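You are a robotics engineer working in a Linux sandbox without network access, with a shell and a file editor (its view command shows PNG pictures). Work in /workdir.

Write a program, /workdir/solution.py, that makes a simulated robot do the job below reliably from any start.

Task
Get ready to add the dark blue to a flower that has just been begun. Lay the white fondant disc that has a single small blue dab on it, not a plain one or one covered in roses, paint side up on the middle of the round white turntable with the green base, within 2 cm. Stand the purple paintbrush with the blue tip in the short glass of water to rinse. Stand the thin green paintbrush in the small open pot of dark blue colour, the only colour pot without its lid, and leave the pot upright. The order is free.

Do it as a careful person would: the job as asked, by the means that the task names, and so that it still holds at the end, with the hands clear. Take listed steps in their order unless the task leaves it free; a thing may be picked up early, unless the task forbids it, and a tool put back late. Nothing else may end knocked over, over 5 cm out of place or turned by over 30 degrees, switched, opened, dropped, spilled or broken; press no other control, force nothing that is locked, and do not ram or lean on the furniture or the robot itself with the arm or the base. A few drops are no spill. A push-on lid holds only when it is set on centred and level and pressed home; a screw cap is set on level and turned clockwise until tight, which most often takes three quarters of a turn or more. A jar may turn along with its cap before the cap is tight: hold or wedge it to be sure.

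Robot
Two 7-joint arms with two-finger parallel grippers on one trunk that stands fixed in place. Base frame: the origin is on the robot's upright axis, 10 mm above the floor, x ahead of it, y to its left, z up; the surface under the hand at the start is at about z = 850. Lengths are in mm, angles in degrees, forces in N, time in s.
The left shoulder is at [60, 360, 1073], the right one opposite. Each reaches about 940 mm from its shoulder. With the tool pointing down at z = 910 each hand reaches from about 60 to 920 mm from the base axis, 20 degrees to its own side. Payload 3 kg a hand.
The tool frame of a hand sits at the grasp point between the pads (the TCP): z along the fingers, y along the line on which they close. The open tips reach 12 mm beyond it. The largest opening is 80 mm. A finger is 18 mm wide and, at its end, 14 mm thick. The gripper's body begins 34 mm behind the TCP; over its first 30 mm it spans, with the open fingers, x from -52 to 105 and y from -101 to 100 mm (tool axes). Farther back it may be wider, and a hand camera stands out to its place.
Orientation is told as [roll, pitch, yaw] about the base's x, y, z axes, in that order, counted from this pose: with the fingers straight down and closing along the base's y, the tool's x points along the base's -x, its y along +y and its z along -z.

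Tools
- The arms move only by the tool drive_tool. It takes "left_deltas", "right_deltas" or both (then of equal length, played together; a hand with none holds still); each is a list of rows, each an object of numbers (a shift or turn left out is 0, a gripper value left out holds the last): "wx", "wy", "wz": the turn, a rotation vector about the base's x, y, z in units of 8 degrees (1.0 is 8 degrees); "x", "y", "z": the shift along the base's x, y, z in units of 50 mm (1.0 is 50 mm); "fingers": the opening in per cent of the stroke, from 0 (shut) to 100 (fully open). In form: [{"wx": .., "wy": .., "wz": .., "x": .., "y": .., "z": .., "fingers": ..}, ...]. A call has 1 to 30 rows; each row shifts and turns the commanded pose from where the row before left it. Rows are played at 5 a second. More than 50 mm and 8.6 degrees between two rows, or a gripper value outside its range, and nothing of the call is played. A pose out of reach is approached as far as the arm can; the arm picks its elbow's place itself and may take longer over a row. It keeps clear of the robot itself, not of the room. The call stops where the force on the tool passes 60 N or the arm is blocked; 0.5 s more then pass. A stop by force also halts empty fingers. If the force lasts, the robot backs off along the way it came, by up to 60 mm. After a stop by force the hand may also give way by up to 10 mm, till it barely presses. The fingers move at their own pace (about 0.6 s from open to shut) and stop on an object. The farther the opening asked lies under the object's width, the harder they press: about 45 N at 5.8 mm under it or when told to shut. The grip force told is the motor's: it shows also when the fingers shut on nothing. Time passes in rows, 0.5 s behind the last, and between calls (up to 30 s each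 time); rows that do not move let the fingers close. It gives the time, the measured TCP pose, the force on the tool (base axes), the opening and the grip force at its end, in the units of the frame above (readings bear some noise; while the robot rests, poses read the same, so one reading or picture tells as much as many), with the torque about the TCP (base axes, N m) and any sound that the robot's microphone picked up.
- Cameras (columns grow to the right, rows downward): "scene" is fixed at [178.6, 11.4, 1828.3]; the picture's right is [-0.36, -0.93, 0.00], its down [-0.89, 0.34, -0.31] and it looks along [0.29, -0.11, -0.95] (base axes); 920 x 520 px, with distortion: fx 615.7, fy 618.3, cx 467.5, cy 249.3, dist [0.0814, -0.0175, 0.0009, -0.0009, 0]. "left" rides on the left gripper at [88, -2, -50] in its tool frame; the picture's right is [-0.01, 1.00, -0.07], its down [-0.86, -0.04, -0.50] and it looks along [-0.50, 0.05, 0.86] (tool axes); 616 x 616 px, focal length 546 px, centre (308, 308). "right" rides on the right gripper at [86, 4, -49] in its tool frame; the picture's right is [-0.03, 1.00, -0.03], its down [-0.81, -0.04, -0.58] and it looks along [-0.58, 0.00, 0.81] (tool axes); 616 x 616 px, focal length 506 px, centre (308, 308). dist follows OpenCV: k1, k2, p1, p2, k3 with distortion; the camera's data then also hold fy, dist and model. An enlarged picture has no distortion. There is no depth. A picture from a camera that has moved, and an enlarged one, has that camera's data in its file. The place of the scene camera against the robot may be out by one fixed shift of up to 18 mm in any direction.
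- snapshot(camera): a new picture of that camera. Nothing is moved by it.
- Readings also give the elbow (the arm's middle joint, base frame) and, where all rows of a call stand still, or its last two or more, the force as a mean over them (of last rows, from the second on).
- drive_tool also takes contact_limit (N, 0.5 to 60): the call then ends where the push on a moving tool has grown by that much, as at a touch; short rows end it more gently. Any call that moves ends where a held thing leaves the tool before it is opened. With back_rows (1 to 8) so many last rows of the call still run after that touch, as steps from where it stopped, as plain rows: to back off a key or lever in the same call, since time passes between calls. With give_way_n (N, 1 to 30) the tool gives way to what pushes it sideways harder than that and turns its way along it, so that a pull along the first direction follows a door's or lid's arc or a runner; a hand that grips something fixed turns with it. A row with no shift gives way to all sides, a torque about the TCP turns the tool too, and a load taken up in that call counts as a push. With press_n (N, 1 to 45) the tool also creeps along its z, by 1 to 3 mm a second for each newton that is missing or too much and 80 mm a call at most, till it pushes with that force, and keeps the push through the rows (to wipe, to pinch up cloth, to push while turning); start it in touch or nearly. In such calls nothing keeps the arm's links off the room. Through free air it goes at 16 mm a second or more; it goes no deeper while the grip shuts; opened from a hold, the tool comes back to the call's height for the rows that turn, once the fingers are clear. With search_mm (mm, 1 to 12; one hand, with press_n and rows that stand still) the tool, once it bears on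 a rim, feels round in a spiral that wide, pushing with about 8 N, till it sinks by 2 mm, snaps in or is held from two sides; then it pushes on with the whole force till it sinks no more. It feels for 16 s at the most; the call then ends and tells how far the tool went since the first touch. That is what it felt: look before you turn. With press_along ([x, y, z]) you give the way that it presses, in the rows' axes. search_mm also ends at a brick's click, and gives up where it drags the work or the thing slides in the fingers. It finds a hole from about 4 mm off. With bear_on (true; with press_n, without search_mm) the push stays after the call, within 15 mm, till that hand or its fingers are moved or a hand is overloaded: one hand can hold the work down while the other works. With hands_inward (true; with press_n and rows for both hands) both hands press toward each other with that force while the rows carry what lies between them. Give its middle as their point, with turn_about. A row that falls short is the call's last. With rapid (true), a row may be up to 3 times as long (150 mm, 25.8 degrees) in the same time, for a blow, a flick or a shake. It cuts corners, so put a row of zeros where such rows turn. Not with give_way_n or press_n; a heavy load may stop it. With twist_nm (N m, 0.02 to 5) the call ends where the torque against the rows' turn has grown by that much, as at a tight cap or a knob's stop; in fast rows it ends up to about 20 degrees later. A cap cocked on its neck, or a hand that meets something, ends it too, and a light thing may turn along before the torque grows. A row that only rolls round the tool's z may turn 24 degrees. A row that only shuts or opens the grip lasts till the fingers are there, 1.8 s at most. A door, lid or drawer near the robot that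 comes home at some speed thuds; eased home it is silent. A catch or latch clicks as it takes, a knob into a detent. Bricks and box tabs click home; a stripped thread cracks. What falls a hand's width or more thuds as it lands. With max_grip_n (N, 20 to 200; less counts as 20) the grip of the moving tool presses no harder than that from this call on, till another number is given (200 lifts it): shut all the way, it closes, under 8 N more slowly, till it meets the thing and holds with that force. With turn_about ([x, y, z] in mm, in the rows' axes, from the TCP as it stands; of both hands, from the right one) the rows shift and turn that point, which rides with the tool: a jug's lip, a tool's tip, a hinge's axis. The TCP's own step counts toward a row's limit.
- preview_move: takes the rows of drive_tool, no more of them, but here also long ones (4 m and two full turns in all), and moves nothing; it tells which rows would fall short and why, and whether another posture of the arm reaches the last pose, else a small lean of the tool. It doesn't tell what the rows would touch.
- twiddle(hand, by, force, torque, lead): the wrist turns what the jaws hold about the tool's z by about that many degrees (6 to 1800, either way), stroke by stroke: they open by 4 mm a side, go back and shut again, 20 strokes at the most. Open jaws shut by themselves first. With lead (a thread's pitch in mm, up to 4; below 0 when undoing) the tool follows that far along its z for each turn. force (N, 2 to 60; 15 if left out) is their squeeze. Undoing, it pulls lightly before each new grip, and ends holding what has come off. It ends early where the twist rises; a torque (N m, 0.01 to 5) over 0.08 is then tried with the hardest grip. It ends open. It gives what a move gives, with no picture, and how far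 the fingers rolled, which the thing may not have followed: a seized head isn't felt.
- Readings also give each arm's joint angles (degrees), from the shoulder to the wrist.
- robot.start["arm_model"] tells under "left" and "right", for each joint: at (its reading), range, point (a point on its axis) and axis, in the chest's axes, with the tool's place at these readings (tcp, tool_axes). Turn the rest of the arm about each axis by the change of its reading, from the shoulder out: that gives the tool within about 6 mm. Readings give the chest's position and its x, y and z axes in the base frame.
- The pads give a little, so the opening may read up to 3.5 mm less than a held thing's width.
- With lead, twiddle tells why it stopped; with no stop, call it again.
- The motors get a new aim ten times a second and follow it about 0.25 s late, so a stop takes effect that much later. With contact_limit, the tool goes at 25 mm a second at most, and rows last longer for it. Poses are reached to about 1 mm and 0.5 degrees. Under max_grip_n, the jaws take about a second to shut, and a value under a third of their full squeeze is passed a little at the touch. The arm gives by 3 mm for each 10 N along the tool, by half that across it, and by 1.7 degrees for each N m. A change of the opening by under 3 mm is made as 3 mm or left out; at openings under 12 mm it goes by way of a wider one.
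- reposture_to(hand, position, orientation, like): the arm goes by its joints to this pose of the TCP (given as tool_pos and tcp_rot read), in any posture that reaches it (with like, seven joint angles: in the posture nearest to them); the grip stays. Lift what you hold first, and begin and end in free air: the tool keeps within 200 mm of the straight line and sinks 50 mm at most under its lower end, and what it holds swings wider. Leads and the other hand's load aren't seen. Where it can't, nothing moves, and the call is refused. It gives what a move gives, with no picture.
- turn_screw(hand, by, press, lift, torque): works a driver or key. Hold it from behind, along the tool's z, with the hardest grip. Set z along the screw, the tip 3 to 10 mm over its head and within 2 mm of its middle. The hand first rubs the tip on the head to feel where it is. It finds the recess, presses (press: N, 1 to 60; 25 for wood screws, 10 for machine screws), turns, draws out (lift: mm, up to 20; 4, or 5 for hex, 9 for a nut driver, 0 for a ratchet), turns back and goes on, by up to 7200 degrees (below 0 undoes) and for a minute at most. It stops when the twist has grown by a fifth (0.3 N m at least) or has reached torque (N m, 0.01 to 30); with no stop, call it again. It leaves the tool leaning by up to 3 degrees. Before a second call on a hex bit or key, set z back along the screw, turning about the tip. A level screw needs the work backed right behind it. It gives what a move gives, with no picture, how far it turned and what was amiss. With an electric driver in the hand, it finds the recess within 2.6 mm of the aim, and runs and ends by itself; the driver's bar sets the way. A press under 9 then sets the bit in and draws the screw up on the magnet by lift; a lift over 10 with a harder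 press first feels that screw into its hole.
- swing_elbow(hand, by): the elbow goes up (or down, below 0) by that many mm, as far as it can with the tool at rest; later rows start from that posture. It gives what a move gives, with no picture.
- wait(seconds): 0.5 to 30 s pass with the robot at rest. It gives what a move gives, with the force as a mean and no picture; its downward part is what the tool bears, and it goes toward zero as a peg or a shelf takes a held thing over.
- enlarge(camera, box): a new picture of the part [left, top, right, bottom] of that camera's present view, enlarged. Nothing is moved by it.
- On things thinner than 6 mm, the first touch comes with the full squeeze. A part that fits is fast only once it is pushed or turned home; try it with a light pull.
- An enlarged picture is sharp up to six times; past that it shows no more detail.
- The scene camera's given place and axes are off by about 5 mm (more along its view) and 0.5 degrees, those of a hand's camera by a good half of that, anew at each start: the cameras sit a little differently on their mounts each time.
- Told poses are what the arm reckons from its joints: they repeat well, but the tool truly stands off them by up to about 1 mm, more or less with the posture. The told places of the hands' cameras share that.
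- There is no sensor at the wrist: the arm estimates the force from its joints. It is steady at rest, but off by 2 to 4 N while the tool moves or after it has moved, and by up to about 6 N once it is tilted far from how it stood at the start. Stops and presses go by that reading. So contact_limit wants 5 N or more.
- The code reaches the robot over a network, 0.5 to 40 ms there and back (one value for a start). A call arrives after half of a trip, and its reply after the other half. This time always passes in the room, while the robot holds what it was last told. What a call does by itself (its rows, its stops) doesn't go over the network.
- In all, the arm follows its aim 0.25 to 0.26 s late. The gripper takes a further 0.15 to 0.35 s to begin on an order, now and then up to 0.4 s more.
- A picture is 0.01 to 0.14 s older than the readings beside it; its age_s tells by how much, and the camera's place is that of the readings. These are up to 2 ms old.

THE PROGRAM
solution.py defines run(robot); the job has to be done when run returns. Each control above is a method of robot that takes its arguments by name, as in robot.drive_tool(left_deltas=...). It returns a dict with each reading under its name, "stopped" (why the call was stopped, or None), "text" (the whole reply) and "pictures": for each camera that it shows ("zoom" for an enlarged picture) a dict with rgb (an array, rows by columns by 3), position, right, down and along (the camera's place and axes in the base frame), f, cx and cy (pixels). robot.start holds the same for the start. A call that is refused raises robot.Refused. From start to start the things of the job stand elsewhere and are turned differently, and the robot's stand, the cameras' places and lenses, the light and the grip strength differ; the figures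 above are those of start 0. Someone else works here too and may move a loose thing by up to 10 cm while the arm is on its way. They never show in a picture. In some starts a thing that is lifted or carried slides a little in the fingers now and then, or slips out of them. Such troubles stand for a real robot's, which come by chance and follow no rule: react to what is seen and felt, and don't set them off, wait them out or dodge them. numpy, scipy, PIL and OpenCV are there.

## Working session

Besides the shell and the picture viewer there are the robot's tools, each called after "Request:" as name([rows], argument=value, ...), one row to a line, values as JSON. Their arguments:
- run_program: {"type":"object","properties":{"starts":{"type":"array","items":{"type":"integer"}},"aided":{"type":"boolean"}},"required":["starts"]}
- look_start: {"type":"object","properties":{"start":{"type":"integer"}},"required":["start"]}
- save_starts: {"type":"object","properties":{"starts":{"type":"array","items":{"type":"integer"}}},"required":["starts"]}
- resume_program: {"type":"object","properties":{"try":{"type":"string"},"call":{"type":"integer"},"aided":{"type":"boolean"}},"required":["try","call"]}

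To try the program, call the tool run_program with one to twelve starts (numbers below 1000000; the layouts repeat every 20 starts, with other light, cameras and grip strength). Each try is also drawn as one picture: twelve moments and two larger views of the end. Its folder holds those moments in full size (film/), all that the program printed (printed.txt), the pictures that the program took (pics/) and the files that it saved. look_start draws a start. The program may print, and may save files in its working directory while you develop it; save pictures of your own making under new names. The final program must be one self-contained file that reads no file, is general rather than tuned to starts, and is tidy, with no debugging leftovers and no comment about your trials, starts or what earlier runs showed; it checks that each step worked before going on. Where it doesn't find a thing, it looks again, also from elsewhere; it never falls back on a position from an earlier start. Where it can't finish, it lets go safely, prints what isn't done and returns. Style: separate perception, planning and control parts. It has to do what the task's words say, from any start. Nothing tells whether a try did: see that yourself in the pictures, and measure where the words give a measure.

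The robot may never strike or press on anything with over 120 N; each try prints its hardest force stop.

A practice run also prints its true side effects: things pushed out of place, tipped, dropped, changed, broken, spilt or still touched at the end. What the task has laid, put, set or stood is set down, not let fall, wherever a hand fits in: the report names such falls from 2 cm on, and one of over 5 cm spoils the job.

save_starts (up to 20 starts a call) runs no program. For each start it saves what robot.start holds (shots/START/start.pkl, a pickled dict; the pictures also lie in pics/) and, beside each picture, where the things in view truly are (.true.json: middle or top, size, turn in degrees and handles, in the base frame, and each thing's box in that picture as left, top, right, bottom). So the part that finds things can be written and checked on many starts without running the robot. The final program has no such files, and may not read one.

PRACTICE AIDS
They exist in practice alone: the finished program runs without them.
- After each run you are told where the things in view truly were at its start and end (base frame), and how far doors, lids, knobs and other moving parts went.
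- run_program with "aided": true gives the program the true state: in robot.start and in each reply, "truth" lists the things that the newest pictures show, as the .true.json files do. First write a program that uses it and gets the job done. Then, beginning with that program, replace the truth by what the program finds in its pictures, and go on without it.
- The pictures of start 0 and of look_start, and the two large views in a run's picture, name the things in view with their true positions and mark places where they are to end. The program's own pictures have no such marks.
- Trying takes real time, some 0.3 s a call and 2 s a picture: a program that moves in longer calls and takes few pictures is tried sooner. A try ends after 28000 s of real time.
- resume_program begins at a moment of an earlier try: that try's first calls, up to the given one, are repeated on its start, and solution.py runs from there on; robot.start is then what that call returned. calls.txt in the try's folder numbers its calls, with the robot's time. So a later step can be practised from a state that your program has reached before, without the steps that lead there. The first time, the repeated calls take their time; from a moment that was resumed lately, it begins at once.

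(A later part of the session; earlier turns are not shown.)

```bash
cd /workdir; sed -n 620,1150p solution.py
```

```text
        tint = tint - ndimage.uniform_filter1d(np.median(tint[:, flank], 1, keepdims=True), 15, axis=0)
        colour = np.maximum(colour_strength(tint, kind.hue), 0) * seen
        profile = colour[:, core].mean(1)
        least = max(0.06, 0.45 * np.percentile(profile, 75))
        runs, count = ndimage.label(ndimage.binary_closing(ndimage.median_filter(profile, 5) > least, np.ones(20)))
        if not count:
            return None
        handle = runs == 1 + np.bincount(runs)[1:].argmax()
        ends = along[handle][[0, -1]]
        if np.ptp(ends) < 30:
            return None
        weights = colour[handle] ** 2 + 1e-9
        slope, offset = np.polyfit(along[handle], weights @ aside / weights.sum(1), 1, w=profile[handle] + 1e-3)
        middle = middle + ends.mean() * way + (offset + slope * ends.mean()) * across
        way = unit(way + slope * across)
    hue = bearing(np.median(tint[handle][:, core], (0, 1)))
    if abs(ends.mean()) > 15 or abs(np.ptp(ends) / kind.handle - 1) > 0.09 or abs(wrap(hue - kind.hue)) > 15:
        return None
    light = strip(view, view.light, middle, way, across, along, aside)[0]
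    detail = np.abs(light - ndimage.gaussian_filter1d(light, 3, axis=1))[:, np.abs(aside) < 4].mean(1)
    bristle = ndimage.uniform_filter1d(colour_strength(tint, kind.bristle_hue), 8, axis=0)
    bristle = bristle[:, core].max(1) - np.maximum(bristle[:, flank].max(1), 0)
    signs = []
    for beyond in (ends[0] - along, along - ends[1]):
        ferrule, tuft = (4 < beyond) & (beyond < 22), np.abs(beyond - kind.head + 6) < 5
        if not seen[(0 < beyond) & (beyond < 6)][:, core].all():
            return None
        in_view = seen[tuft][:, core].all()
        signs.append(in_view * (min(bristle[tuft].max(), 0.3) + min(2 * detail[ferrule].mean(), 0.1)))
    if max(signs) < 0.09 or min(signs) < -0.06 or np.ptp(signs) < 0.06:
        return None
    way = way if signs[1] > signs[0] else -way
    return Brush(kind, middle + way * np.ptp(ends) / 2, way, min(1.0, np.ptp(signs) / 0.3))


def find_brushes(view, kind, table_z):
    """Brushes of that kind lying flat at that height."""
    z = table_z + BRUSH_RADIUS
    grid = view.footprint(z, 1.0)
    tint, seen = view.sample(view.tint, grid.points(z))
    colour = blurred(colour_strength(tint, kind.hue), 1)
    thin = cv2.morphologyEx(colour, cv2.MORPH_TOPHAT, np.ones((15, 15), np.uint8))
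    labels, _ = ndimage.label(seen & (thin > 0.12) & (colour > 0.08))
    areas = np.bincount(labels.ravel())[1:]
    found = []
    for label in 1 + np.argsort(-areas)[:min(8, (areas > 120).sum())]:
        points = grid.place(*np.nonzero(labels == label), z)
        spread, ways = np.linalg.eigh(np.cov(points.T))
        if spread[2] > 8 ** 2 and spread[1] < 6 ** 2:
            brush = read_brush(view, kind, points.mean(0), ways[:, 2])
            if brush and not any(brush.same_as(other, 10) for other in found):
                found.append(brush)
    return found


def find(view, kind, table_z):
    """All things of a kind in one view, the clearest first."""
    if isinstance(kind, BrushKind):
        found = find_brushes(view, kind, table_z)
    else:
        finders = {DISC: find_discs, PLAIN_DISC: find_discs, TURNTABLE: find_turntables,
                   GLASS: find_glasses, POT: find_pots}
        found = [thing for thing in finders[kind](view, table_z) if thing.kind is kind]
    return sorted(found, key=lambda thing: -thing.score)


def find_in_all(views, kind, table_z):
    """All things of a kind in several views, each from its best view; the best attested first."""
    sightings = [(thing.score / np.sqrt(view.pixel_size(thing.centre)), thing)
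                 for view in views for thing in find(view, kind, table_z)]
    groups = []
    for weight, thing in sorted(sightings, key=lambda sighting: -sighting[0]):
        group = next((group for group in groups if group.same_as(thing, 8)), None)
        if group:
            group.score += weight
        else:
            groups.append(replace(thing, score=weight))
    return sorted(groups, key=lambda thing: -thing.score)


def relief(views, table_z):
    """Points on whatever rises from the table, and points of bare table, by where views agree."""
    grid = replace(WORK_AREA, cell=2.0)
    heights = np.r_[0, 4, np.arange(8, 90, 3)]
    smooth = [blurred(view.light, 0.9) for view in views]
    agreement = []
    for height in heights:
        points = grid.points(table_z + height)
        total, squares, count = (np.zeros(grid.shape, np.float32) for _ in range(3))
        for view, image in zip(views, smooth):
            light, seen = view.sample(image, points)
            seen = shrunk(seen, 3)
            detail = light - blurred(light, 2)
            detail *= seen / np.sqrt(blurred(detail ** 2, 3) + 0.008 ** 2)
            total, squares, count = total + detail, squares + detail ** 2, count + seen
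        agreement.append(blurred(total ** 2 - squares, 3) / (blurred(count * (count - 1), 3) + 1.5))
    agreement = np.array(agreement)
    best, top = agreement.max(0), heights[agreement.argmax(0)]
    raised = shrunk((best > 0.45) & (best > agreement[:2].max(0) + 0.2), 1)
    bare = (blurred(agreement[0], 5) > 0.35) & ~raised
    sparse = np.zeros(grid.shape, bool)
    sparse[::3, ::3] = True
    tops = grid.place(*np.indices(grid.shape), table_z + ndimage.median_filter(top, 3))
    return tops[raised & sparse], grid.points(table_z)[bare & sparse]


# =============================================================================
# Perception: checks at close range
# =============================================================================

@dataclass
class Trace:
    """How far beyond its expected place a brush's collar shows, and how long its ferrule, if that is in view."""
    slide: float
    ferrule: float = None


class BrushStrip:
    """A hand's view of a brush between or just beyond its own fingers, straightened along that brush."""

    ALONG = np.arange(-115, 55, 0.25)
    ASIDE = np.arange(-16, 16, 0.1)
    LEAST_COLOUR = 0.08

    def __init__(self, view, brush):
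        self.kind = brush.kind
        self.across = unit(np.cross(view.tool.axes[:, 2], brush.way))
        self.tint, seen = strip(view, view.tint, brush.collar, brush.way, self.across, self.ALONG, self.ASIDE)
        self.seen = seen[:, np.abs(self.ASIDE) < 7].all(1)
        colour = (self.tint @ heading(self.kind.hue)[:2]) * self.seen[:, None]
        core, flank = (ndimage.uniform_filter1d(colour, width, axis=1) for width in (60, 20))
        ridge = core - (np.roll(flank, 55, 1) + np.roll(flank, -55, 1)) / 2
        self.column = np.argmax(np.sqrt(np.clip(ridge, 0, 1)).sum(0) * (np.abs(self.ASIDE) < 9))
        self.core, self.ridge = core[:, self.column], ridge[:, self.column]

    def offset(self):
        """How far to the side the handle shows: nothing if its place is out of sight, None if that is empty."""
        shows = self.ridge[self.seen & (self.ALONG < 0)] > self.LEAST_COLOUR
        if len(shows) < 40:
            return np.zeros(3)
        return self.ASIDE[self.column] * self.across if shows.mean() > 0.6 else None

    def step(self, profiles, rows, around, reach):
        """The place within reach where all the profiles rise most, if that is distinct and in view."""
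        kernel = np.r_[np.ones(rows), -np.ones(rows)] / rows
        rise = np.min([np.convolve(profile, kernel, "same") for profile in profiles], 0)
        rise *= np.abs(self.ALONG - around) < reach
        row = rise.argmax()
        distinct = rise[row] > self.LEAST_COLOUR and rise[row - 1] and rise[row + 1]
        return self.ALONG[row] if distinct and self.seen[row - rows:row + 12].all() else None

    def trace(self, reach):
        """The handle lets the background through, so its colour has to end both in itself and against its flanks."""
        collar = self.step([-self.core, -self.ridge], 16, 0, reach)
        if collar is None:
            return None
        bristles = (self.tint @ heading(self.kind.bristle_hue)[:2])[:, self.column - 5:self.column + 6].mean(1)
        root = self.step([bristles], 10, collar + self.kind.ferrule, 0.25 * self.kind.ferrule)
        return Trace(collar, None if root is None else root - collar)


def disc_offset(view, disc):
    """How far off the disc shows: nothing if its place is out of sight, None if that is empty."""
    ring = fit_ring(view, DISC, disc.centre, reach=5, least_seen=0.25)
    if not ring:
        return np.zeros(3)
    return ring.centre - disc.centre if ring.score > 0.6 else None


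def find_standing_brush(views, kind, vessel):
    """The brush with its tip on the vessel's bottom and its shaft on the rim that two or more views agree on."""
    if len(views) < 2:
        return None
    shape = vessel.kind
    steps = np.linspace(-1, 1, 19) * (shape.girth + 6)
    tips = np.array([(x, y, shape.floor - shape.height) for x in steps for y in steps
                     if np.hypot(x, y) < shape.girth + 7])
    rests = ring_points(np.zeros(3), shape.rest, 90)
    ways = unit(tips - rests).reshape(-1, 3)
    tips = vessel.centre + np.tile(tips, (len(rests), 1))
    length = kind.head + kind.handle
    handles = tips[:, None] - ways[:, None] * np.linspace(0.4 * length, length - 4, 12)[:, None]
    shares = []
    for view in views:
        size = int(15 / view.pixel_size(vessel.centre))
        colour = blurred(colour_strength(view.tint, kind.hue), 1)
        thin = cv2.morphologyEx(colour, cv2.MORPH_TOPHAT, np.ones((size, size), np.uint8))
        shown, seen = view.sample(blurred(np.float32((thin > 0.08) & (colour > 0.06)), 1), handles)
        shares.append((shown * seen).sum(1) / np.maximum(seen.sum(1), 8))
    share = np.sort(shares, 0)[-2]
    best = share.argmax()
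    return Brush(kind, tips[best] - kind.head * ways[best], ways[best], share[best]) if share[best] > 0.6 else None


# =============================================================================
# Planning
# =============================================================================

class Arm:
    """The kinematics of one arm, worked out for many poses at once with the elbow up."""

    FREE_JOINTS = [0, 1, 3, 4, 5, 6]
    LEAST_ELBOW_BEND = 38.0
    LEAST_WRIST_BEND = 12.0

    def __init__(self, model, chest):
        self.at = np.array(model["at"])
        self.limits = np.array(model["range"])
        self.limits[3, 0] = self.LEAST_ELBOW_BEND
        self.limits[5, 0] = self.LEAST_WRIST_BEND
        self.points = chest.to_base(model["point"])
        self.directions = unit(np.array(model["axis"]) @ chest.axes.T)
        self.tool = chest @ Pose(np.array(model["tcp"]), np.array(model["tool_axes"]).T)
        self.shoulder = self.points[0]
        self.side = np.sign(self.shoulder[1])
        self.wrist_depth = -self.tool.to_local(self.points[5])[2]
        self.shoulder_sense = np.sign(self.directions[0, 2])
        self.roll_sense = -np.sign(self.directions[6] @ self.tool.axes[:, 2])

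    def forward(self, joints):
        """Joint points, joint axes, tool origins and tool axes for rows of joint angles."""
        rotation = np.tile(np.eye(3), (len(joints), 1, 1))
        shift = np.zeros((len(joints), 3))
        points, directions = [], []
        for point, direction, angle in zip(self.points, self.directions, (joints - self.at).T):
            points.append(rotation @ point + shift)
            directions.append(rotation @ direction)
            rotation = rotation @ turn(angle[:, None] * direction)
            shift = points[-1] - rotation @ point
        return (np.stack(points, 1), np.stack(directions, 1),
                rotation @ self.tool.origin + shift, rotation @ self.tool.axes)

    def swing(self, origins, axes):
        """The bearing of the wrist from the shoulder."""
        return bearing(origins - self.wrist_depth * axes[..., 2] - self.shoulder)

    def attitude(self, origins, axes):
        """Lean and yaw, with the yaw counted the way round that the last joint can turn."""
        lean, yaw = lean_and_yaw(axes)
        middle = self.swing(origins, axes) + self.roll_sense * self.limits[6].mean()
        return lean, middle + wrap(yaw - middle)

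    def solve(self, poses):
        """For each pose the joint points and the least angle left to a limit (< 0: out of reach)."""
        origins = np.array([pose.origin for pose in poses])
        axes = np.array([pose.axes for pose in poses])
        swing = self.swing(origins, axes)
        joints = np.tile([0.0, 10.0, 0.0, 115.0, 0.0, 60.0, 0.0], (len(poses), 1))
        joints[:, 0] = self.shoulder_sense * swing
        joints[:, 6] = self.roll_sense * (self.attitude(origins, axes)[1] - swing)
        for _ in range(14):
            points, directions, tcp, tool = self.forward(joints)
            miss = np.hstack([(origins - tcp) / 300, np.radians(turn_between(tool, axes))])
            rates = np.concatenate([np.cross(directions, tcp[:, None] - points) / 300, directions], 2)
            rates = rates[:, self.FREE_JOINTS]
            step = np.linalg.solve(rates @ rates.transpose(0, 2, 1) + 0.002 * np.eye(6), rates @ miss[..., None])
            step = np.degrees(step[..., 0])
            joints[:, self.FREE_JOINTS] += step / np.maximum(1, np.abs(step).max(1, keepdims=True) / 20)
        slack = np.minimum(joints - self.limits[:, 0], self.limits[:, 1] - joints).min(1)
        return points, np.where(np.linalg.norm(miss, axis=1) < 0.004, slack, -90.0)

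    def between(self, start, end, fractions):
        """Poses on the way from start to end."""
        (lean0, yaw0), (lean1, yaw1) = (self.attitude(pose.origin, pose.axes) for pose in (start, end))
        return [Pose(start.origin + f * (end.origin - start.origin),
                     tool_axes(lean0 + f * (lean1 - lean0), yaw0 + f * (yaw1 - yaw0))) for f in fractions]

    def turning(self, start, end):
        """How far the tool turns, at most, on the way from start to end."""
        (lean0, yaw0), (lean1, yaw1) = (self.attitude(pose.origin, pose.axes) for pose in (start, end))
        return np.linalg.norm(lean1 - lean0) + abs(yaw1 - yaw0)


@dataclass
class Layout:
    """What is known of the table: the job's things by kind, other things, and unnamed relief."""
    table_z: float = ROUGH_TABLE_Z
    things: dict = field(default_factory=dict)
    others: list = field(default_factory=list)
    clutter: np.ndarray = field(default_factory=lambda: np.zeros((0, 3)))
    bare: np.ndarray = field(default_factory=lambda: np.zeros((0, 3)))
    failed_grasps: list = field(default_factory=list)

    def balls(self, without=()):
        things = [thing for kind, thing in self.things.items() if kind not in without] + self.others
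        return np.concatenate([np.zeros((0, 4))] + [thing.balls() for thing in things])

    def with_support(self, thing):
        """The thing's kind, and the turntable if it lies on that."""
        return (thing.kind, TURNTABLE) if thing.foot_z > self.table_z + 30 else (thing.kind,)

    def set_relief(self, raised, bare):
        for thing in self.things.values():
            if isinstance(thing, Round) and thing.kind is not DISC:
                raised = raised[level_gap(raised, thing.centre) > thing.kind.girth + 20]
        self.clutter, self.bare = raised, bare


@dataclass
class Choice:
    """A pose for one hand and what it costs; with it, where the thing concerned will then be."""
    cost: float
    hand: str
    pose: Pose
    outcome: object = None


def cheapest(choices):
    return min((c for c in choices if c and np.isfinite(c.cost)), key=lambda choice: choice.cost, default=None)


def shortfall(room, wanted, least):
    """Nothing with the wanted room, 1 with none, and infinite under the least."""
    return np.where(room < least, np.inf, np.maximum(1 - room / wanted, 0) ** 2)


def room_between(these, those):
    """The least gap between each set of balls in a stack and one other set."""
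    if not these.shape[-2] or not len(those):
        return np.full(these.shape[:-2], np.inf)
    flat = these.reshape(-1, 4)
    gaps = (distance.cdist(flat[:, :3], those[:, :3]) - those[:, 3]).min(1) - flat[:, 3]
    return gaps.reshape(these.shape[:-1]).min(-1)


def room_for_boxes(poses, boxes, balls):
    """For each pose, the least gap between boxes in its frame and a set of balls."""
    boxes = np.array(boxes, float)
    middles, halves = boxes.mean(2)[:, None], np.ptp(boxes, axis=2)[:, None] / 2
    bounds = boxes[..., 0].min(0) - 45, boxes[..., 1].max(0) + 45
    room = []
    for pose in poses:
        local = pose.to_local(balls[:, :3])
        near = ((local + balls[:, 3:] > bounds[0]) & (local - balls[:, 3:] < bounds[1])).all(1)
        beyond = np.abs(local[near] - middles) - halves
        gaps = np.linalg.norm(np.maximum(beyond, 0), axis=2) + np.minimum(beyond.max(2), 0) - balls[near, 3]
        room.append(gaps.min(initial=45.0))
    return np.array(room)


def grasp_pose(point, support_z, yaw, pitch):
    """Fingertips on the support round a point.  Pitch leans the hand so that its camera's side rises."""
    ahead = -heading(yaw)
    axes = axes_from(ahead * cos(pitch) + UP * sin(pitch), ahead * sin(pitch) - UP * cos(pitch))
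    corner = np.clip(-pitch / 30, -1, 1) * (FINGER_HALF_WIDTH - 2)
    pad = axes @ [corner, 0, FINGER_REACH - 2]
    over_support = FINGER_REACH * cos(pitch) + FINGER_HALF_WIDTH * abs(sin(pitch))
    return Pose(at_height(point - pad, support_z + over_support), axes)


def grasp_likeness(one, other):
    """1 for two grasps that put the fingers in the same places, falling to 0 as they differ."""
    angle = np.degrees(np.arccos(min(1, *np.abs((one.axes * other.axes).sum(0)))))
    return np.exp(-np.hypot(angle, np.linalg.norm(one.origin - other.origin)) / 25)


def camera_pose(target, reach, yaw, slant):
    along = heading(yaw) * sin(slant) - UP * cos(slant)
    return Pose(target - reach * along, axes_from(heading(yaw + 90), along))


def standing_brush(kind, vessel, towards, lean, off_centre, over_floor=0.0):
    """A brush in a vessel, leaning towards a bearing and passing the mouth that far off its centre."""
    way = -(UP * cos(lean) + heading(towards) * sin(lean))
    depth = vessel.kind.height - vessel.kind.floor - over_floor
    tip = vessel.centre + off_centre * heading(towards) + way * depth / cos(lean)
    return Brush(kind, tip - kind.head * way, way)


class Planner:
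    """Chooses poses and ways by reach and by the room they leave."""

    BRUSH_OPENING = 18.0
    # A brush goes into a vessel by stages: (lean, distance off centre at the mouth, height of the tip over the bottom).
    # In the low pot it has to be let go just as it will rest, or it topples out over the rim.
    STAGES = {POT: ((20, 1.5, 46), (22, 1.5, 7), (35, POT.rest, 0)),
              GLASS: ((25, 14, 84), (25, 14, 50), (25, 14, 1.5))}
    RESTING_LEAN = 37.0
    HOVER = 55.0
    SKIM = 25.0
    RELAY_COST = 3.0
    SURVEY = ((520, 230, 470, 0, 16), (560, 130, 440, -85, 30), (620, 170, 430, -160, 8), (520, -40, 450, -40, 14))

    def __init__(self, arms, mounts, upper_sight, layout):
        self.arms, self.mounts, self.upper_sight, self.layout = arms, mounts, upper_sight, layout

    # ---- fixed poses

    def rest(self, hand):
        return Pose(self.arms[hand].shoulder + [240, 0, 160], TOOL_DOWN)

    def survey(self, hand, variant=0):
        """High views of the hand's half of the table and of the middle, from several sides."""
        side = self.arms[hand].side
        shift = 70 * heading(120.0 * variant) if variant else np.zeros(3)
        poses = [camera_pose(np.array([x, side * y, self.layout.table_z]) + shift, reach, side * yaw, slant)
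                 @ self.mounts[hand].inverse() for x, y, reach, yaw, slant in self.SURVEY]
        return [pose for pose, slack in zip(poses, self.arms[hand].solve(poses)[1]) if slack > 0]

    # ---- costs

    def robot_balls(self, hand):
        """The other arm at rest, and both arms' columns."""
        other = HANDS[1 - HANDS.index(hand)]
        spots = [(0, -60, -60), (0, 60, -60), (0, 0, -30), (90, 0, -70), (0, 0, -150), (0, 0, -240),
                 (90, -70, -210), (90, 70, -210), (220, 0, -210)]
        columns = [arm.shoulder - drop * UP for arm in self.arms.values() for drop in (0, 110, 220)]
        return np.concatenate([as_balls(self.rest(other).to_base(spots), 85), as_balls(np.array(columns), 95)])

    def rooms(self, hand, poses, opening, held=None, without=()):
        """Per pose: slack in the joints, and room at the fingers, the body, the wrist and the held thing."""
        joints, slack = self.arms[hand].solve(poses)
        balls = np.concatenate([self.layout.balls(without), self.robot_balls(hand)])
        wrists = []
        for pose, points in zip(poses, joints):
            back = pose.to_base([(0, 0, -180), (0, 0, -245)])
            hinge = 70 * unit(np.cross(pose.axes[:, 2], points[5] - back[0]))
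            forearm = points[5] + 0.3 * (points[3] - points[5])
            centres = np.vstack([back, points[5] + hinge, points[5] - hinge, forearm])
            wrists.append(as_balls(centres, (52, 52, 62, 62, 70)))
        wrists = np.array(wrists)
        corners = np.concatenate([box_corners(box) for box in HAND_BODY])
        lowest = np.array([pose.to_base(corners)[:, 2].min() for pose in poses])
        inside = np.minimum(WORK_AREA.y[1] - np.abs(wrists[..., 1]), WORK_AREA.x[1] - wrists[..., 0]) - wrists[..., 3]
        loads = np.array([held.carried(pose).balls() if held else np.zeros((0, 4)) for pose in poses])
        return {"slack": slack,
                "fingers": room_for_boxes(poses, finger_boxes(opening), balls),
                "body": np.minimum(room_for_boxes(poses, HAND_BODY, balls), lowest - self.layout.table_z),
                "wrist": np.minimum(room_between(wrists, balls), inside.min(1)),
                "load": room_between(loads, balls)}

    def costs(self, hand, poses, opening, held=None, without=()):
        room = self.rooms(hand, poses, opening, held, without)
        unnamed = room_for_boxes(poses, list(HAND_BODY) + finger_boxes(opening), as_balls(self.layout.clutter, 0))
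        return (2 * shortfall(room["slack"], 25, 2) + 6 * shortfall(room["fingers"], 14, 1.5)
                + 6 * shortfall(room["body"], 20, 4) + 4 * shortfall(room["wrist"], 40, 0)
                + 6 * shortfall(room["load"], 25, 8) + 5 * shortfall(np.maximum(unnamed, -5), 10, -np.inf))

    def standing_costs(self, hand, poses, opening, without):
        """The costs of poses that are reached from straight above."""
        stages = [pose.shifted(rise * UP) for rise in (0, 20, self.HOVER, 110) for pose in poses]
        return self.costs(hand, stages, opening, without=without).reshape(4, -1).max(0)

    def turn_costs(self, hand, start, poses):
        arm = self.arms[hand]
        yaws = arm.attitude(np.array([pose.origin for pose in poses]), np.array([pose.axes for pose in poses]))[1]
        return np.abs(yaws - arm.attitude(start.origin, start.axes)[1]) / 400

    # ---- looking

    def look(self, hand, start, target, opening, held=None, unlike=()):
        """A close view of a point, past what the hand holds and from another side than earlier views."""
        poses, costs = [], []
        reaches = (200, 270) if isinstance(held, Brush) else (270, 340)
        tall = self.layout.balls()
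        tall = tall[(tall[:, 2] > target[2] + 10) & (level_gap(tall, target) > 45)]
        for yaw, slant, reach in itertools.product(range(0, 360, 20), (14, 24, 34), reaches):
            camera = camera_pose(target, reach, yaw, slant)
            if held:
                camera.axes = camera.axes @ turn([0, 14, 0] if isinstance(held, Brush) else [-11, 0, 0])
            sight = as_balls(np.linspace(target, camera.origin, 14), 25)
            likeness = sum(np.exp(-np.linalg.norm(camera.origin - eye) / 80) for eye in unlike)
            poses.append(camera @ self.mounts[hand].inverse())
            costs.append(slant / 100 + reach / 250 + 2 * likeness + 0.5 * (room_between(sight, tall) < 0))
        costs = costs + self.costs(hand, poses, opening, held) + self.turn_costs(hand, start, poses)
        return cheapest(Choice(cost, hand, pose) for cost, pose in zip(costs, poses))

    # ---- ways

    def way(self, hand, start, end, opening, held=None):
        """Up, across and down: the lowest way that is clear, and that takes no load over a vessel."""
        arm = self.arms[hand]
        vessels = [thing for kind, thing in self.layout.things.items() if held and kind in (GLASS, POT)]
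        sideways = np.cross(UP, heading(bearing(end.origin - start.origin)))
        heights = (85 if held.kind is DISC else 115, 125, 160, 210, 260) if held else (180, 230, 290)
        options = []
        for height, detour in itertools.product(heights, (0, 90, -90, 160, -160)):
            top = [Pose(at_height(pose.origin, max(pose.origin[2], self.layout.table_z + height)), pose.axes)
                   for pose in (start, end)]
            if detour:
                top.insert(1, arm.between(*top, [0.5])[0].shifted(detour * sideways))
            poses = [pose for a, b in zip(top, top[1:]) for pose in arm.between(a, b, np.linspace(0, 1, 16))]
            room = {part: gaps.min() for part, gaps in self.rooms(hand, poses, opening, held).items()}
            cost = 10 * (room.pop("slack") < 0) + 10 * shortfall(min(room.values()), 18, -np.inf)
            for vessel in vessels:
                gaps = level_gap([held.carried(pose).centre for pose in poses], vessel.centre)
                cost += gaps.min() < min(vessel.kind.girth + 45, gaps[0] - 5, gaps[-1] - 5)
            options.append((cost + 0.02 * len(options), top + [end]))
            if cost < 0.02:
                break
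        return min(options, key=lambda option: option[0])[1]

    # ---- taking

    def opening_for(self, kind):
        return FULL_OPENING if kind is DISC else self.BRUSH_OPENING

    def sight_margins(self, hand, held):
        """By what angles a held brush's collar and tip lie inside the hand's own view."""
        seen = self.mounts[hand].to_local([held.collar, held.tip])
        return self.upper_sight[hand] + np.degrees(np.arctan2(seen[:, 1], seen[:, 2]))

    def disc_grasps(self, disc, any_way):
        for yaw, pitch in itertools.product(range(0, 360, 6), (0, -12, 15, 30, 42) if any_way else (0, -12, 15)):
            yield abs(pitch) / 10, grasp_pose(disc.centre, disc.foot_z, yaw, pitch)

    def brush_grasps(self, hand, brush, any_way):
        """Grasps of the handle that keep the collar in view, or, just to move the brush, whatever holds it."""
        pitches = (-18, -8, 5, 15, 22, 30, 36, 44)
        if any_way:
            places = [(from_tip, -1) for from_tip in range(66, 144, 11)]
            places += [(from_tip, 1) for from_tip in range(32, 122, 11)]
            for (from_tip, sense), pitch in itertools.product(places, pitches):
                yield (abs(pitch - 15) / 40 + abs(from_tip - 76) / 60,
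                       grasp_pose(brush.point(from_tip), brush.foot_z, bearing(sense * brush.way), pitch))
            return
        for from_tip, pitch in itertools.product(range(74, 130, 6), pitches):
            pose = grasp_pose(brush.point(from_tip), brush.foot_z, bearing(-brush.way), pitch)
            collar_margin, tip_margin = self.sight_margins(hand, brush.carried(pose.inverse()))
            yield (abs(pitch - 30) / 40 + abs(from_tip - 92) / 60 + shortfall(collar_margin, 8, 3)
                   + np.clip(-tip_margin / 20, 0, 0.3), pose)

    def grasps(self, hand, thing, any_way):
        """The clear ways for that hand to take the thing, the cheapest first.  Those like a failed one cost more."""
        options = self.disc_grasps(thing, any_way) if thing.kind is DISC else self.brush_grasps(hand, thing, any_way)
        costs, poses = zip(*options)
        costs = costs + self.standing_costs(hand, poses, self.opening_for(thing.kind), self.layout.with_support(thing))
        for failed in self.layout.failed_grasps:
            costs += [1.5 * grasp_likeness(failed, pose) for pose in poses]
        return [Choice(costs[index], hand, poses[index]) for index in np.argsort(costs) if np.isfinite(costs[index])]
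```

```bash
cd /workdir; sed -n 1150,1370p solution.py
```

```text
    def grasp_to_deliver(self, thing):
        """The cheapest grasp, counted together with the delivery that follows it."""
        best = None
        for hand in HANDS:
            tried = []
            for grasp in self.grasps(hand, thing, any_way=False):
                held = thing.carried(grasp.pose.inverse())
                if best and grasp.cost + 0.2 > best.cost:
                    break
                if any(np.allclose(held.centre, centre, atol=0.1) for centre in tried):
                    continue
                tried.append(held.centre)
                put = self.delivery(hand, grasp.pose, held)
                if put:
                    best = cheapest([best, Choice(grasp.cost + put.cost, hand, grasp.pose, put.outcome)])
        return best

    def grasp_for(self, thing):
        """A grasp that allows the delivery, or, where that is too tight, one to move the thing: it has no outcome."""
        direct = self.grasp_to_deliver(thing)
        if direct and direct.cost < self.RELAY_COST:
            return direct
        loose = cheapest(grasp for hand in HANDS for grasp in self.grasps(hand, thing, any_way=True)[:1])
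        aside = loose and self.set_aside(loose.hand, loose.pose, thing.carried(loose.pose.inverse()))
        onward = aside and self.grasp_to_deliver(aside.outcome)
        return cheapest([direct, onward and replace(loose, cost=loose.cost + onward.cost + self.RELAY_COST)])

    # ---- putting

    def laid(self, grasp, held, spot, support_z, step):
        """Poses that lay the held thing on a spot as it lay when taken, but for a turn about the upright."""
        lying = held.carried(grasp)
        centre = at_height(spot, lying.centre[2] - lying.foot_z + support_z)
        turned = [turn(UP * angle) @ grasp.axes for angle in range(0, 360, step)]
        return [Pose(centre - axes @ held.centre, axes) for axes in turned]

    def delivery(self, hand, grasp, held):
        """The pose in which to let go of the held thing at its destination."""
        place = self.layout.things[DESTINATION[held.kind]]
        if isinstance(held, Brush):
            return self.insertion(hand, grasp, held, place)
        poses = self.laid(grasp, held, place.centre, place.centre[2], 15)
        costs = self.standing_costs(hand, poses, FULL_OPENING, (DISC, TURNTABLE)) + self.turn_costs(hand, grasp, poses)
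        return cheapest(Choice(cost, hand, pose, held.carried(pose)) for cost, pose in zip(costs, poses))

    def inserted(self, held, vessel, towards):
        """The poses for the stages of a held brush, from over the vessel's mouth down to its bottom."""
        poses = []
        for lean, off_centre, over_floor in self.STAGES[vessel.kind]:
            brush = standing_brush(held.kind, vessel, towards, lean, off_centre, over_floor)
            wanted = axes_from(brush.way, heading(towards) * cos(lean) - UP * sin(lean))
            axes = wanted @ axes_from(held.way, unit(np.cross(held.way, [0, 1, 0]))).T
            poses.append(Pose(brush.tip - axes @ held.tip, axes))
        return poses

    def insertion(self, hand, grasp, held, vessel):
        """The best bearing for the brush to lean to: clear for the hand, and out of the way afterwards."""
        bearings = range(0, 360, 20)
        stages = list(zip(*(self.inserted(held, vessel, towards) for towards in bearings)))
        down = stages[-1]
        poses = [pose for stage in stages for pose in stage] + [pose.backed(self.HOVER) for pose in down]
        costs = self.costs(hand, poses, self.BRUSH_OPENING, without=(held.kind,)).reshape(-1, len(down)).max(0)
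        resting = [standing_brush(held.kind, vessel, towards, self.RESTING_LEAN, vessel.kind.rest)
                   for towards in bearings]
        shafts = np.array([brush.balls()[6:] for brush in resting])
        costs += 3 * shortfall(room_between(shafts, self.layout.balls((held.kind, vessel.kind))), 40, 0)
        costs += self.turn_costs(hand, grasp, down)
        for kind, thing in self.layout.things.items():
            if kind not in (held.kind, vessel.kind, DISC, TURNTABLE):
                costs += 1.5 * shortfall(level_gap(shafts[:, -1], thing.centre), 220, 0)
        return cheapest(Choice(cost, hand, pose, brush) for cost, pose, brush in zip(costs, down, resting))

    def set_aside(self, hand, grasp, held):
        """A pose in which to lay the held thing on bare table, roomy and in easy reach of both arms."""
        layout = self.layout
        spots = Grid((380, 660), (-240, 240), 20).points(layout.table_z).reshape(-1, 3)
        crowd = np.concatenate([layout.balls((held.kind,))[:, :3], layout.clutter, [[0, 0, 0]]])
        room = distance.cdist(spots[:, :2], crowd[:, :2]).min(1)
        bareness = (distance.cdist(spots, layout.bare) < 60).sum(1)
        spot_costs = 4 * shortfall(room, 160, 45) + level_gap(spots, (470, 0)) / 200 + shortfall(bareness, 150, 20)
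        choices = []
        for index in np.argsort(spot_costs)[:12:3]:
            poses = self.laid(grasp, held, spots[index], layout.table_z, 30)
            lying = [held.carried(pose) for pose in poses]
            footprints = np.array([thing.balls() for thing in lying]) * [1, 1, 0, 1]
            gaps = room_between(footprints, as_balls(crowd * [1, 1, 0], 0))
            costs = (spot_costs[index] + 3 * shortfall(gaps, 80, 8) + self.turn_costs(hand, grasp, poses)
                     + self.standing_costs(hand, poses, self.opening_for(held.kind), (held.kind,)))
            choices += [Choice(cost, hand, pose, thing) for cost, pose, thing in zip(costs, poses, lying)]
        return cheapest(choices)

    def brush_order(self, kinds):
        """The order in which the first brush, once it stands, hinders the second least."""
        def cost(order):
            layout = replace(self.layout, things=dict(self.layout.things))
            planner, total = Planner(self.arms, self.mounts, self.upper_sight, layout), 0.0
            for kind in order:
                known = kind in layout.things and DESTINATION[kind] in layout.things
                choice = known and planner.grasp_for(layout.things[kind])
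                total += choice.cost if choice else 20.0
                if choice and choice.outcome:
                    layout.things[kind] = choice.outcome
            return total

        return list(min(itertools.permutations(kinds), key=cost)) if len(kinds) > 1 else list(kinds)


# =============================================================================
# Control
# =============================================================================

class Trouble(Exception):
    """A step did not work out."""


class Impossible(Trouble):
    """Trying the same again would not help."""


class Rig:
    """The robot's moves, grips and pictures, in terms of poses."""

    ROWS_PER_SECOND = 5
    TOUCH_FORCE = 6.0
    GUARD_FORCE = 9.0

    def __init__(self, robot):
        self.robot = robot
        self.reading = robot.start
        self.calibration = Calibration()

    def pose(self, hand):
        attitude = Rotation.from_euler("xyz", self.reading[hand + "_tcp_rot"], degrees=True).as_matrix()
        return Pose(np.array(self.reading[hand + "_tool_pos"], float), attitude @ TOOL_DOWN)

    def opening(self, hand):
        return self.reading[hand + "_gripper_width"]

    def grip_force(self, hand):
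        return self.reading[hand + "_finger_force"]

    def view(self, camera, picture=None):
        picture = picture or self.robot.snapshot(camera=camera)["pictures"][camera]
        hand = (self.pose(camera), self.opening(camera)) if camera in HANDS else ()
        return self.calibration.apply(View(camera, picture, *hand))

    def drive(self, hand, rows, **options):
        """Play the rows; tell why they stopped early, if they did."""
        for first in range(0, len(rows), 30):
            try:
                self.reading = self.robot.drive_tool(**{hand + "_deltas": rows[first:first + 30]}, **options)
            except self.robot.Refused as refusal:
                raise Trouble(f"a move was refused: {refusal}") from refusal
            if self.reading["stopped"]:
                return self.reading["stopped"]
        return None

    @staticmethod
    def rows_through(poses):
        steps = [np.r_[(b.origin - a.origin) / 50, turn_between(a.axes, b.axes) / 8] for a, b in zip(poses, poses[1:])]
        return [dict(zip(("x", "y", "z", "wx", "wy", "wz"), step.tolist())) for step in steps]

    def move(self, hand, arm, way, speed, guarded=False):
        """Go through the poses, easing in and out of each leg, and check the arrival."""
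        poses = [self.pose(hand)]
        for end in way:
            length, turning = np.linalg.norm(end.origin - poses[-1].origin), arm.turning(poses[-1], end)
            if length > 0.2 or turning > 0.3:
                count = int(max(length * self.ROWS_PER_SECOND / speed, turning / min(8.0, 2 + speed / 30))) + 1
                paces = np.r_[0.5, np.ones(count - 1), 0.5]
                poses += arm.between(poses[-1], end, np.cumsum(paces) / count)
        options = {"contact_limit": self.GUARD_FORCE} if guarded else {}
        stopped = self.drive(hand, self.rows_through(poses) + [{}], **options)
        now, end = self.pose(hand), way[-1]
        if np.linalg.norm(now.origin - end.origin) > 3.5 or np.linalg.norm(turn_between(now.axes, end.axes)) > 2.5:
            raise Trouble(stopped or f"the {hand} hand fell short of its pose")

    def touch_down(self, hand, z):
        """Creep down until the fingers touch, at about that height of the tool.  An early touch has to repeat."""
        pace = 0.6
        over = self.pose(hand).origin[2] - z
        for attempt in range(3):
            count = max(1, int((over + 7) / pace))
            touched = self.drive(hand, [{"z": -pace / 50}] * count, contact_limit=self.TOUCH_FORCE)
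            before, over = over, self.pose(hand).origin[2] - z
            if over < -5.5 and not touched:
                raise Trouble("the fingers met nothing where a surface was expected")
            if over < 2 or (over < 5 and attempt and before - over < 0.4):
                return
        raise Trouble("the fingers met something on the way down")

    def nudge(self, hand, up):
        self.drive(hand, [{"z": up / 50}])

    def set_opening(self, hand, opening):
        self.drive(hand, [{"fingers": float(np.clip(100 * opening / FULL_OPENING, 0, 100))}])

    def grip(self, hand, opening=0.0):
        """Close to that opening and wait for the jaws to come to rest."""
        self.set_opening(hand, opening)
        for _ in range(4):
            before = self.opening(hand)
            self.drive(hand, [{}])
            if abs(self.opening(hand) - before) < 0.35:
                return

    def release(self, hand, opening):
        for _ in range(3):
            self.set_opening(hand, opening)
            if self.opening(hand) > opening - 3:
                return
        raise Trouble(f"the {hand} fingers do not open")


# =============================================================================
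# The job
# =============================================================================

@dataclass
class Hold:
```

```bash
cd /workdir; cat src/70_job.py
```

```text
# =============================================================================
# The job
# =============================================================================

@dataclass
class Hold:
    """What the working hand holds, in its tool frame, and the pose in which it was taken."""
    grasp: Pose
    thing: object
    deliverable: bool
    ferrule: float = None   # of a brush: how long its ferrule looked at first


class Job:
    """One hand works at a time while the other rests."""

    TRIES = 7

    def __init__(self, robot):
        self.rig = Rig(robot)
        self.layout = Layout()
        self.hand = None
        self.hold = None
        self.last_view = None
        self.done = set()
        start = robot.start
        chest = Pose(np.array(start["chest position"], float), np.array(start["chest axes"], float).T)
        self.arms = {hand: Arm(start["arm_model"][hand], chest) for hand in HANDS}
        self.first_views = {hand: self.rig.view(hand, start["pictures"][hand]) for hand in HANDS}
        self.planner = self.make_planner()

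    def make_planner(self):
        views = {hand: self.rig.calibration.apply(view) for hand, view in self.first_views.items()}
        mounts = {hand: view.tool.inverse() @ view.pose for hand, view in views.items()}
        upper_sight = {hand: np.degrees(np.arctan2(view.middle[1], view.focal[1])) for hand, view in views.items()}
        return Planner(self.arms, mounts, upper_sight, self.layout)

    # ---- moving

    @property
    def pose(self):
        return self.rig.pose(self.hand)

    @property
    def held(self):
        return self.hold.thing if self.hold else None

    def move(self, *way, speed=60, guarded=False):
        self.rig.move(self.hand, self.arms[self.hand], way, speed, guarded)
        self.check_hold()

    def travel(self, end):
        way = self.planner.way(self.hand, self.pose, end, self.rig.opening(self.hand), self.held)
        self.move(*way, speed=120 if self.hold else 220)

    def use(self, hand):
        if self.hand not in (None, hand):
            self.travel(self.planner.rest(self.hand))
        self.hand = hand

    def check_hold(self):
        """If the load has left the fingers, reckon it to lie below them."""
        if self.hold and (self.rig.grip_force(self.hand) < 0.8 or self.rig.opening(self.hand) < 2.5):
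            lying = self.held.carried(self.hold.grasp)
            shift = at_height(self.pose.to_base(self.held.centre) - lying.centre, self.layout.table_z - lying.foot_z)
            self.layout.things[lying.kind] = lying.shifted(shift)
            self.hold = None
            raise Trouble(f"the {lying.kind.name} has left the fingers")

    def withdraw(self):
        """After trouble: note whether the load is still there, and rise clear of the table's things."""
        with suppress(Trouble):
            self.check_hold()
        if self.hand and self.pose.origin[2] < self.layout.table_z + 110:
            with suppress(Trouble):
                self.move(Pose(at_height(self.pose.origin, self.layout.table_z + 115), self.pose.axes))

    # ---- looking

    def own_view(self, past_load=True):
        view = self.rig.view(self.hand)
        if self.hold and past_load:
            outline = self.held.carried(self.hold.grasp).balls()[:, :3]
            margins = box_corners([(-5, 5)] * 3 if isinstance(self.held, Brush) else [(-2, 2)] * 3)
            view.hide(self.pose.to_base(self.hold.grasp.to_local(outline)[:, None] + margins).reshape(-1, 3))
        return view

    def survey_views(self, variant):
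        views = []
        for hand in [self.hand] if self.hold else HANDS:
            self.use(hand)
            for pose in self.planner.survey(hand, variant):
                with suppress(Trouble):
                    self.travel(pose)
                views.append(self.own_view())
        if not self.hold:
            self.use(None)
        return views + [self.rig.view("scene")]

    def survey(self):
        """Calibrate the cameras on the table and find everything on it."""
        for hand in sorted(HANDS, key=lambda hand: abs(self.rig.pose(hand).origin[1]), reverse=True):
            self.use(hand)
        self.use(None)
        views = self.survey_views(0)
        if not self.rig.calibration.fit(views):
            views += self.survey_views(1)
            if not self.rig.calibration.fit(views):
                raise Trouble("the views of the table do not agree")
        self.planner = self.make_planner()
        layout = self.layout
        layout.table_z = self.rig.calibration.table_z
        for kind in itertools.chain(*DESTINATION.items()):
            for thing in find_in_all(views, kind, layout.table_z)[:1]:
                layout.things[kind] = thing
        others = [thing for kind in (PLAIN_DISC, *OTHER_BRUSHES) for thing in find_in_all(views, kind, layout.table_z)]
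        layout.others = [other for other in others
                         if all(level_gap(other.centre, thing.centre) > 15 for thing in layout.things.values())]
        layout.set_relief(*relief(views, layout.table_z))

    def look_at(self, target, unlike=()):
        """A close view of a point, by the hand that is best placed for it."""
        choices = []
        for hand in [self.hand] if self.hold else HANDS:
            choice = self.planner.look(hand, self.rig.pose(hand), target, self.rig.opening(hand), self.held, unlike)
            choices.append(choice and replace(choice, cost=choice.cost + (hand != self.hand)))
        choice = cheapest(choices)
        if choice:
            self.use(choice.hand)
            self.travel(choice.pose)
        self.last_view = self.own_view() if choice else self.rig.view("scene")
        self.note_moves(self.last_view)
        return self.last_view

    def note_moves(self, view):
        """Follow the tall things, should someone have moved them."""
        for kind in TALL:
            known = self.layout.things.get(kind)
            found = [thing for thing in find(view, kind, self.layout.table_z) if thing.score > 0.8]
            still_there = known and any(thing.same_as(known, 8) for thing in found)
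            if found and not still_there and (not known or found[0].same_as(known, 130)):
                self.layout.things[kind] = found[0]

    def sightings(self, views, kind):
        """Things of that kind in the views; what can be carried may also lie on the turntable."""
        found = find_in_all(views, kind, self.layout.table_z)
        turntable = self.layout.things.get(TURNTABLE)
        if turntable and kind in DESTINATION:
            found = [thing for thing in find_in_all(views, kind, turntable.centre[2])
                     if level_gap(thing.centre, turntable.centre) < TURNTABLE.radius] + found
        return found

    def leads(self, kind):
        """Places worth a close look: where the thing was last seen, then what wider views turn up."""
        if kind in self.layout.things:
            yield self.layout.things[kind]
        yield from self.sightings([self.rig.view("scene")], kind)[:2]
        for variant in (0, 1, 2):
            yield from self.sightings(self.survey_views(variant), kind)[:2]

    def locate(self, kind):
        """Find the thing anew, from close by and in the middle of the picture."""
        for lead in self.leads(kind):
            target, eyes = lead.centre, []
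            for _ in range(3):
                view = self.look_at(target, eyes)
                found = self.sightings([view], kind)
                if not found:
                    eyes.append(view.pose.origin)
                    if len(eyes) == 2:
                        break
                    continue
                self.layout.things[kind] = thing = min(found, key=lambda thing: level_gap(thing.centre, target))
                if level_gap(thing.centre, target) < 30:
                    return thing
                target = thing.centre
        self.layout.things.pop(kind, None)
        raise Impossible(f"the {kind.name} is nowhere to be seen")

    # ---- taking

    def choose_grasp(self, thing):
        choice = self.planner.grasp_for(thing)
        if not choice:
            raise Impossible(f"there is no clear way to take the {thing.kind.name}")
        return choice

    def offset_in_sight(self, thing):
        """How far the thing under the hand lies from where it is thought to."""
        view = self.own_view()
        for kind, tall in self.layout.things.items():
            if kind in TALL and kind not in self.layout.with_support(thing):
                view.hide(tall.balls()[:, :3])
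        offset = disc_offset(view, thing) if thing.kind is DISC else BrushStrip(view, thing).offset()
        if offset is None or np.linalg.norm(offset) > 7:
            raise Trouble(f"the {thing.kind.name} is not under the hand")
        return offset

    def take(self, kind):
        """Find the thing, choose a grasp, pick it up and lift it off its support."""
        if DESTINATION[kind] not in self.layout.things:
            self.locate(DESTINATION[kind])
        likely = kind in self.layout.things and self.planner.grasp_for(self.layout.things[kind])
        if likely:
            self.use(likely.hand)
        thing = self.locate(kind)
        choice = self.choose_grasp(thing)
        self.use(choice.hand)
        try:
            self.hold = self.pick(thing, choice.pose, deliverable=bool(choice.outcome))
        except Trouble:
            self.layout.failed_grasps.append(choice.pose)
            self.rig.release(self.hand, self.planner.opening_for(kind))
            raise
        del self.layout.things[kind]
        self.move(self.pose.shifted(20 * UP), speed=30)

    def pick(self, thing, grasp, deliverable):
        """Come down on the thing, making sure at each height that it still lies there, and grip it."""
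        is_disc = thing.kind is DISC
        self.rig.set_opening(self.hand, self.planner.opening_for(thing.kind))
        self.travel(grasp.shifted(Planner.HOVER * UP))
        for height, speed in ((14, 25), (4, 10)):
            offset = self.offset_in_sight(thing)
            thing, grasp = thing.shifted(offset), grasp.shifted(offset)
            self.move(grasp.shifted(height * UP), speed=speed, guarded=True)
        self.rig.touch_down(self.hand, grasp.origin[2])
        self.rig.nudge(self.hand, up=-0.8 if is_disc else 0.4)
        held = thing.shifted(self.offset_in_sight(thing)).carried(self.pose.inverse())
        held, ferrule = self.grip_disc(held) if is_disc else self.grip_brush(held, collar_in_view=deliverable)
        return Hold(self.pose, held, deliverable, ferrule)

    def grip_disc(self, disc):
        """Find the lightest squeeze that holds.  The jaws make no small steps, so each one starts from open."""
        for squeeze in FONDANT_SQUEEZES:
            self.rig.grip(self.hand, 2 * DISC.radius - squeeze)
            if self.rig.grip_force(self.hand) > 2:
                return replace(disc, centre=disc.centre * [1, 0, 1]), None
            self.rig.release(self.hand, FULL_OPENING)
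        raise Trouble("the fingers did not close on the disc")

    def grip_brush(self, brush, collar_in_view):
        self.rig.grip(self.hand)
        if not 2.5 < self.rig.opening(self.hand) < 11:
            raise Trouble(f"the fingers did not close on the {brush.kind.name}")
        brush = replace(brush, collar=brush.collar * [1, 0, 1], way=unit(brush.way * [1, 0, 1]))
        if not collar_in_view:
            return brush, None
        trace = self.trace_in_hand(brush, 20)
        return brush.shifted(trace.slide * brush.way), trace.ferrule

    def trace_in_hand(self, held, reach):
        trace = BrushStrip(self.own_view(past_load=False), held.carried(self.pose)).trace(reach)
        if not trace:
            raise Trouble(f"the {held.kind.name} can't be made out in the fingers")
        return trace

    def review_brush(self):
        """Follow a slide of the brush through the fingers.  A turn in them shows in the ferrule's length."""
        trace = self.trace_in_hand(self.held, 20)
        if trace.ferrule and self.hold.ferrule and abs(trace.ferrule - self.hold.ferrule) > 1.8:
            raise Trouble(f"the {self.held.kind.name} has turned in the fingers")
        self.hold.thing = self.held.shifted(trace.slide * self.held.way)

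    def review_dipped_brush(self):
        """Inside a vessel the brush shows less well: follow only a small and distinct slide of its collar."""
        with suppress(Trouble):
            self.hold.thing = self.held.shifted(self.trace_in_hand(self.held, 5).slide * self.held.way)

    # ---- putting

    def lay(self, pose, place=None):
        """Set the held thing down flat, on the table or on a place whose rim is watched; let go and rise."""
        self.travel(pose.shifted(Planner.SKIM * UP))
        for height, speed in ((14, 25), (4, 10)):
            if place:
                self.check_rim(place, 0.12)
            self.move(pose.shifted(height * UP), speed=speed, guarded=True)
        self.rig.touch_down(self.hand, pose.origin[2])
        self.rig.nudge(self.hand, up=0.6)
        self.let_go(self.held.carried(self.pose))
        self.move(self.pose.shifted(Planner.HOVER * UP), speed=40)

    def let_go(self, outcome):
        self.rig.release(self.hand, self.planner.opening_for(outcome.kind))
        self.hold = None
        self.layout.things[outcome.kind] = outcome

    def set_aside(self):
        choice = self.planner.set_aside(self.hand, self.hold.grasp, self.held)
        pose = choice.pose if choice else self.hold.grasp
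        try:
            self.lay(pose)
        except Trouble:
            self.layout.bare = self.layout.bare[level_gap(self.layout.bare, pose.origin) > 90]
            raise

    def choose_delivery(self):
        choice = self.planner.delivery(self.hand, self.hold.grasp, self.held)
        if not choice:
            self.hold.deliverable = False
            raise Trouble(f"the {self.held.kind.name} has to be taken in another way")
        return choice

    def check_rim(self, place, least_seen):
        """Make sure that the place's rim shows where it should, if that share of it is in view from above."""
        view = self.own_view()
        from_above = view.pose.origin[2] > place.centre[2] + 30
        ring = from_above and fit_ring(view, place.kind, place.centre, reach=6, least_seen=least_seen)
        if ring and not (ring.score > 0.55 and ring.same_as(place, 6 + place.kind.radius / 30)):
            raise Trouble(f"the {place.kind.name} is not where it was")

    def deliver_disc(self, look_first):
        turntable = self.locate(TURNTABLE) if look_first else self.layout.things[TURNTABLE]
        self.lay(self.choose_delivery().pose, turntable)

    def deliver_brush(self):
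        vessel = self.locate(DESTINATION[self.held.kind])
        self.review_brush()
        outcome = self.choose_delivery().outcome
        towards = bearing(-outcome.way)
        self.travel(self.planner.inserted(self.held, vessel, towards)[0].shifted(20 * UP))
        way_in = [self.pose]
        try:
            for stage in range(len(Planner.STAGES[vessel.kind])):
                review = self.review_dipped_brush if stage > 1 else self.review_brush
                review()
                self.move(self.planner.inserted(self.held, vessel, towards)[stage], speed=20, guarded=True)
                way_in.append(self.pose)
                self.check_rim(vessel, 0.3)
        except Trouble:
            with suppress(Trouble):
                self.check_hold()
            with suppress(Trouble):
                self.move(*(way_in[::-1] if self.hold else [self.pose.backed(Planner.HOVER)]), speed=30)
            raise
        self.let_go(outcome)
        self.move(self.pose.backed(Planner.HOVER), speed=50)

    # ---- checking

    def disc_on(self, turntable, views):
        discs = [disc for disc in find(views[-1], DISC, turntable.centre[2]) if disc.same_as(turntable, 12)]
        return discs[0] if discs else None

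    def is_done(self, kind):
        """Whether the thing shows in its place, looked at from up to three sides."""
        place = self.locate(DESTINATION[kind])
        views = [self.last_view]
        while True:
            thing = self.disc_on(place, views) if kind is DISC else find_standing_brush(views, kind, place)
            if thing:
                self.layout.things[kind] = thing
            if thing or len(views) == 3:
                return bool(thing)
            views.append(self.look_at(place.centre, [view.pose.origin for view in views]))

    def may_be_done(self, kind):
        thing, place = self.layout.things.get(kind), self.layout.things.get(DESTINATION[kind])
        return bool(thing and place and level_gap(thing.centre, place.centre) < 70)

    # ---- the whole

    def carry(self, kind):
        """One try.  A thing that could not be delivered twice running is laid down to be taken anew."""
        fresh = not self.hold
        if fresh:
            self.take(kind)
        deliverable, self.hold.deliverable = self.hold.deliverable, self.hold.deliverable and fresh
        if not deliverable:
            self.set_aside()
        elif kind is DISC:
            self.deliver_disc(look_first=not fresh)
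        else:
            self.deliver_brush()

    def bring(self, kind):
        """Take the thing to its destination, unless it shows there already; try until it does."""
        self.done.discard(kind)
        for tries_left in range(self.TRIES, -1, -1):
            try:
                if self.may_be_done(kind) and self.is_done(kind):
                    self.done.add(kind)
                    break
                if tries_left:
                    self.carry(kind)
            except Trouble as trouble:
                print(f"{kind.name}: {trouble}")
                self.withdraw()
                if isinstance(trouble, Impossible):
                    break
        self.free_the_hand()

    def free_the_hand(self):
        for _ in range(self.TRIES):
            if self.hold:
                try:
                    self.set_aside()
                except Trouble:
                    self.withdraw()

    def work(self):
        """Do each part, then go over them all once more, since a later part may have undone an earlier one."""
        self.survey()
        self.bring(DISC)
        brushes = self.planner.brush_order([PURPLE_BRUSH, GREEN_BRUSH])
        for kind in brushes + [DISC] + brushes:
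            self.bring(kind)

    def stand_clear(self):
        self.free_the_hand()
        with suppress(Trouble):
            self.use(None)


def run(robot):
    job = Job(robot)
    try:
        job.work()
    except Exception as trouble:   # whatever went wrong, the load is still put down and the outcome told
        print(f"Stopped: {trouble}")
    job.stand_clear()
    for kind, place in DESTINATION.items():
        print(f"{'Done' if kind in job.done else 'Not done'}: {kind.name} to {place.name}")
```

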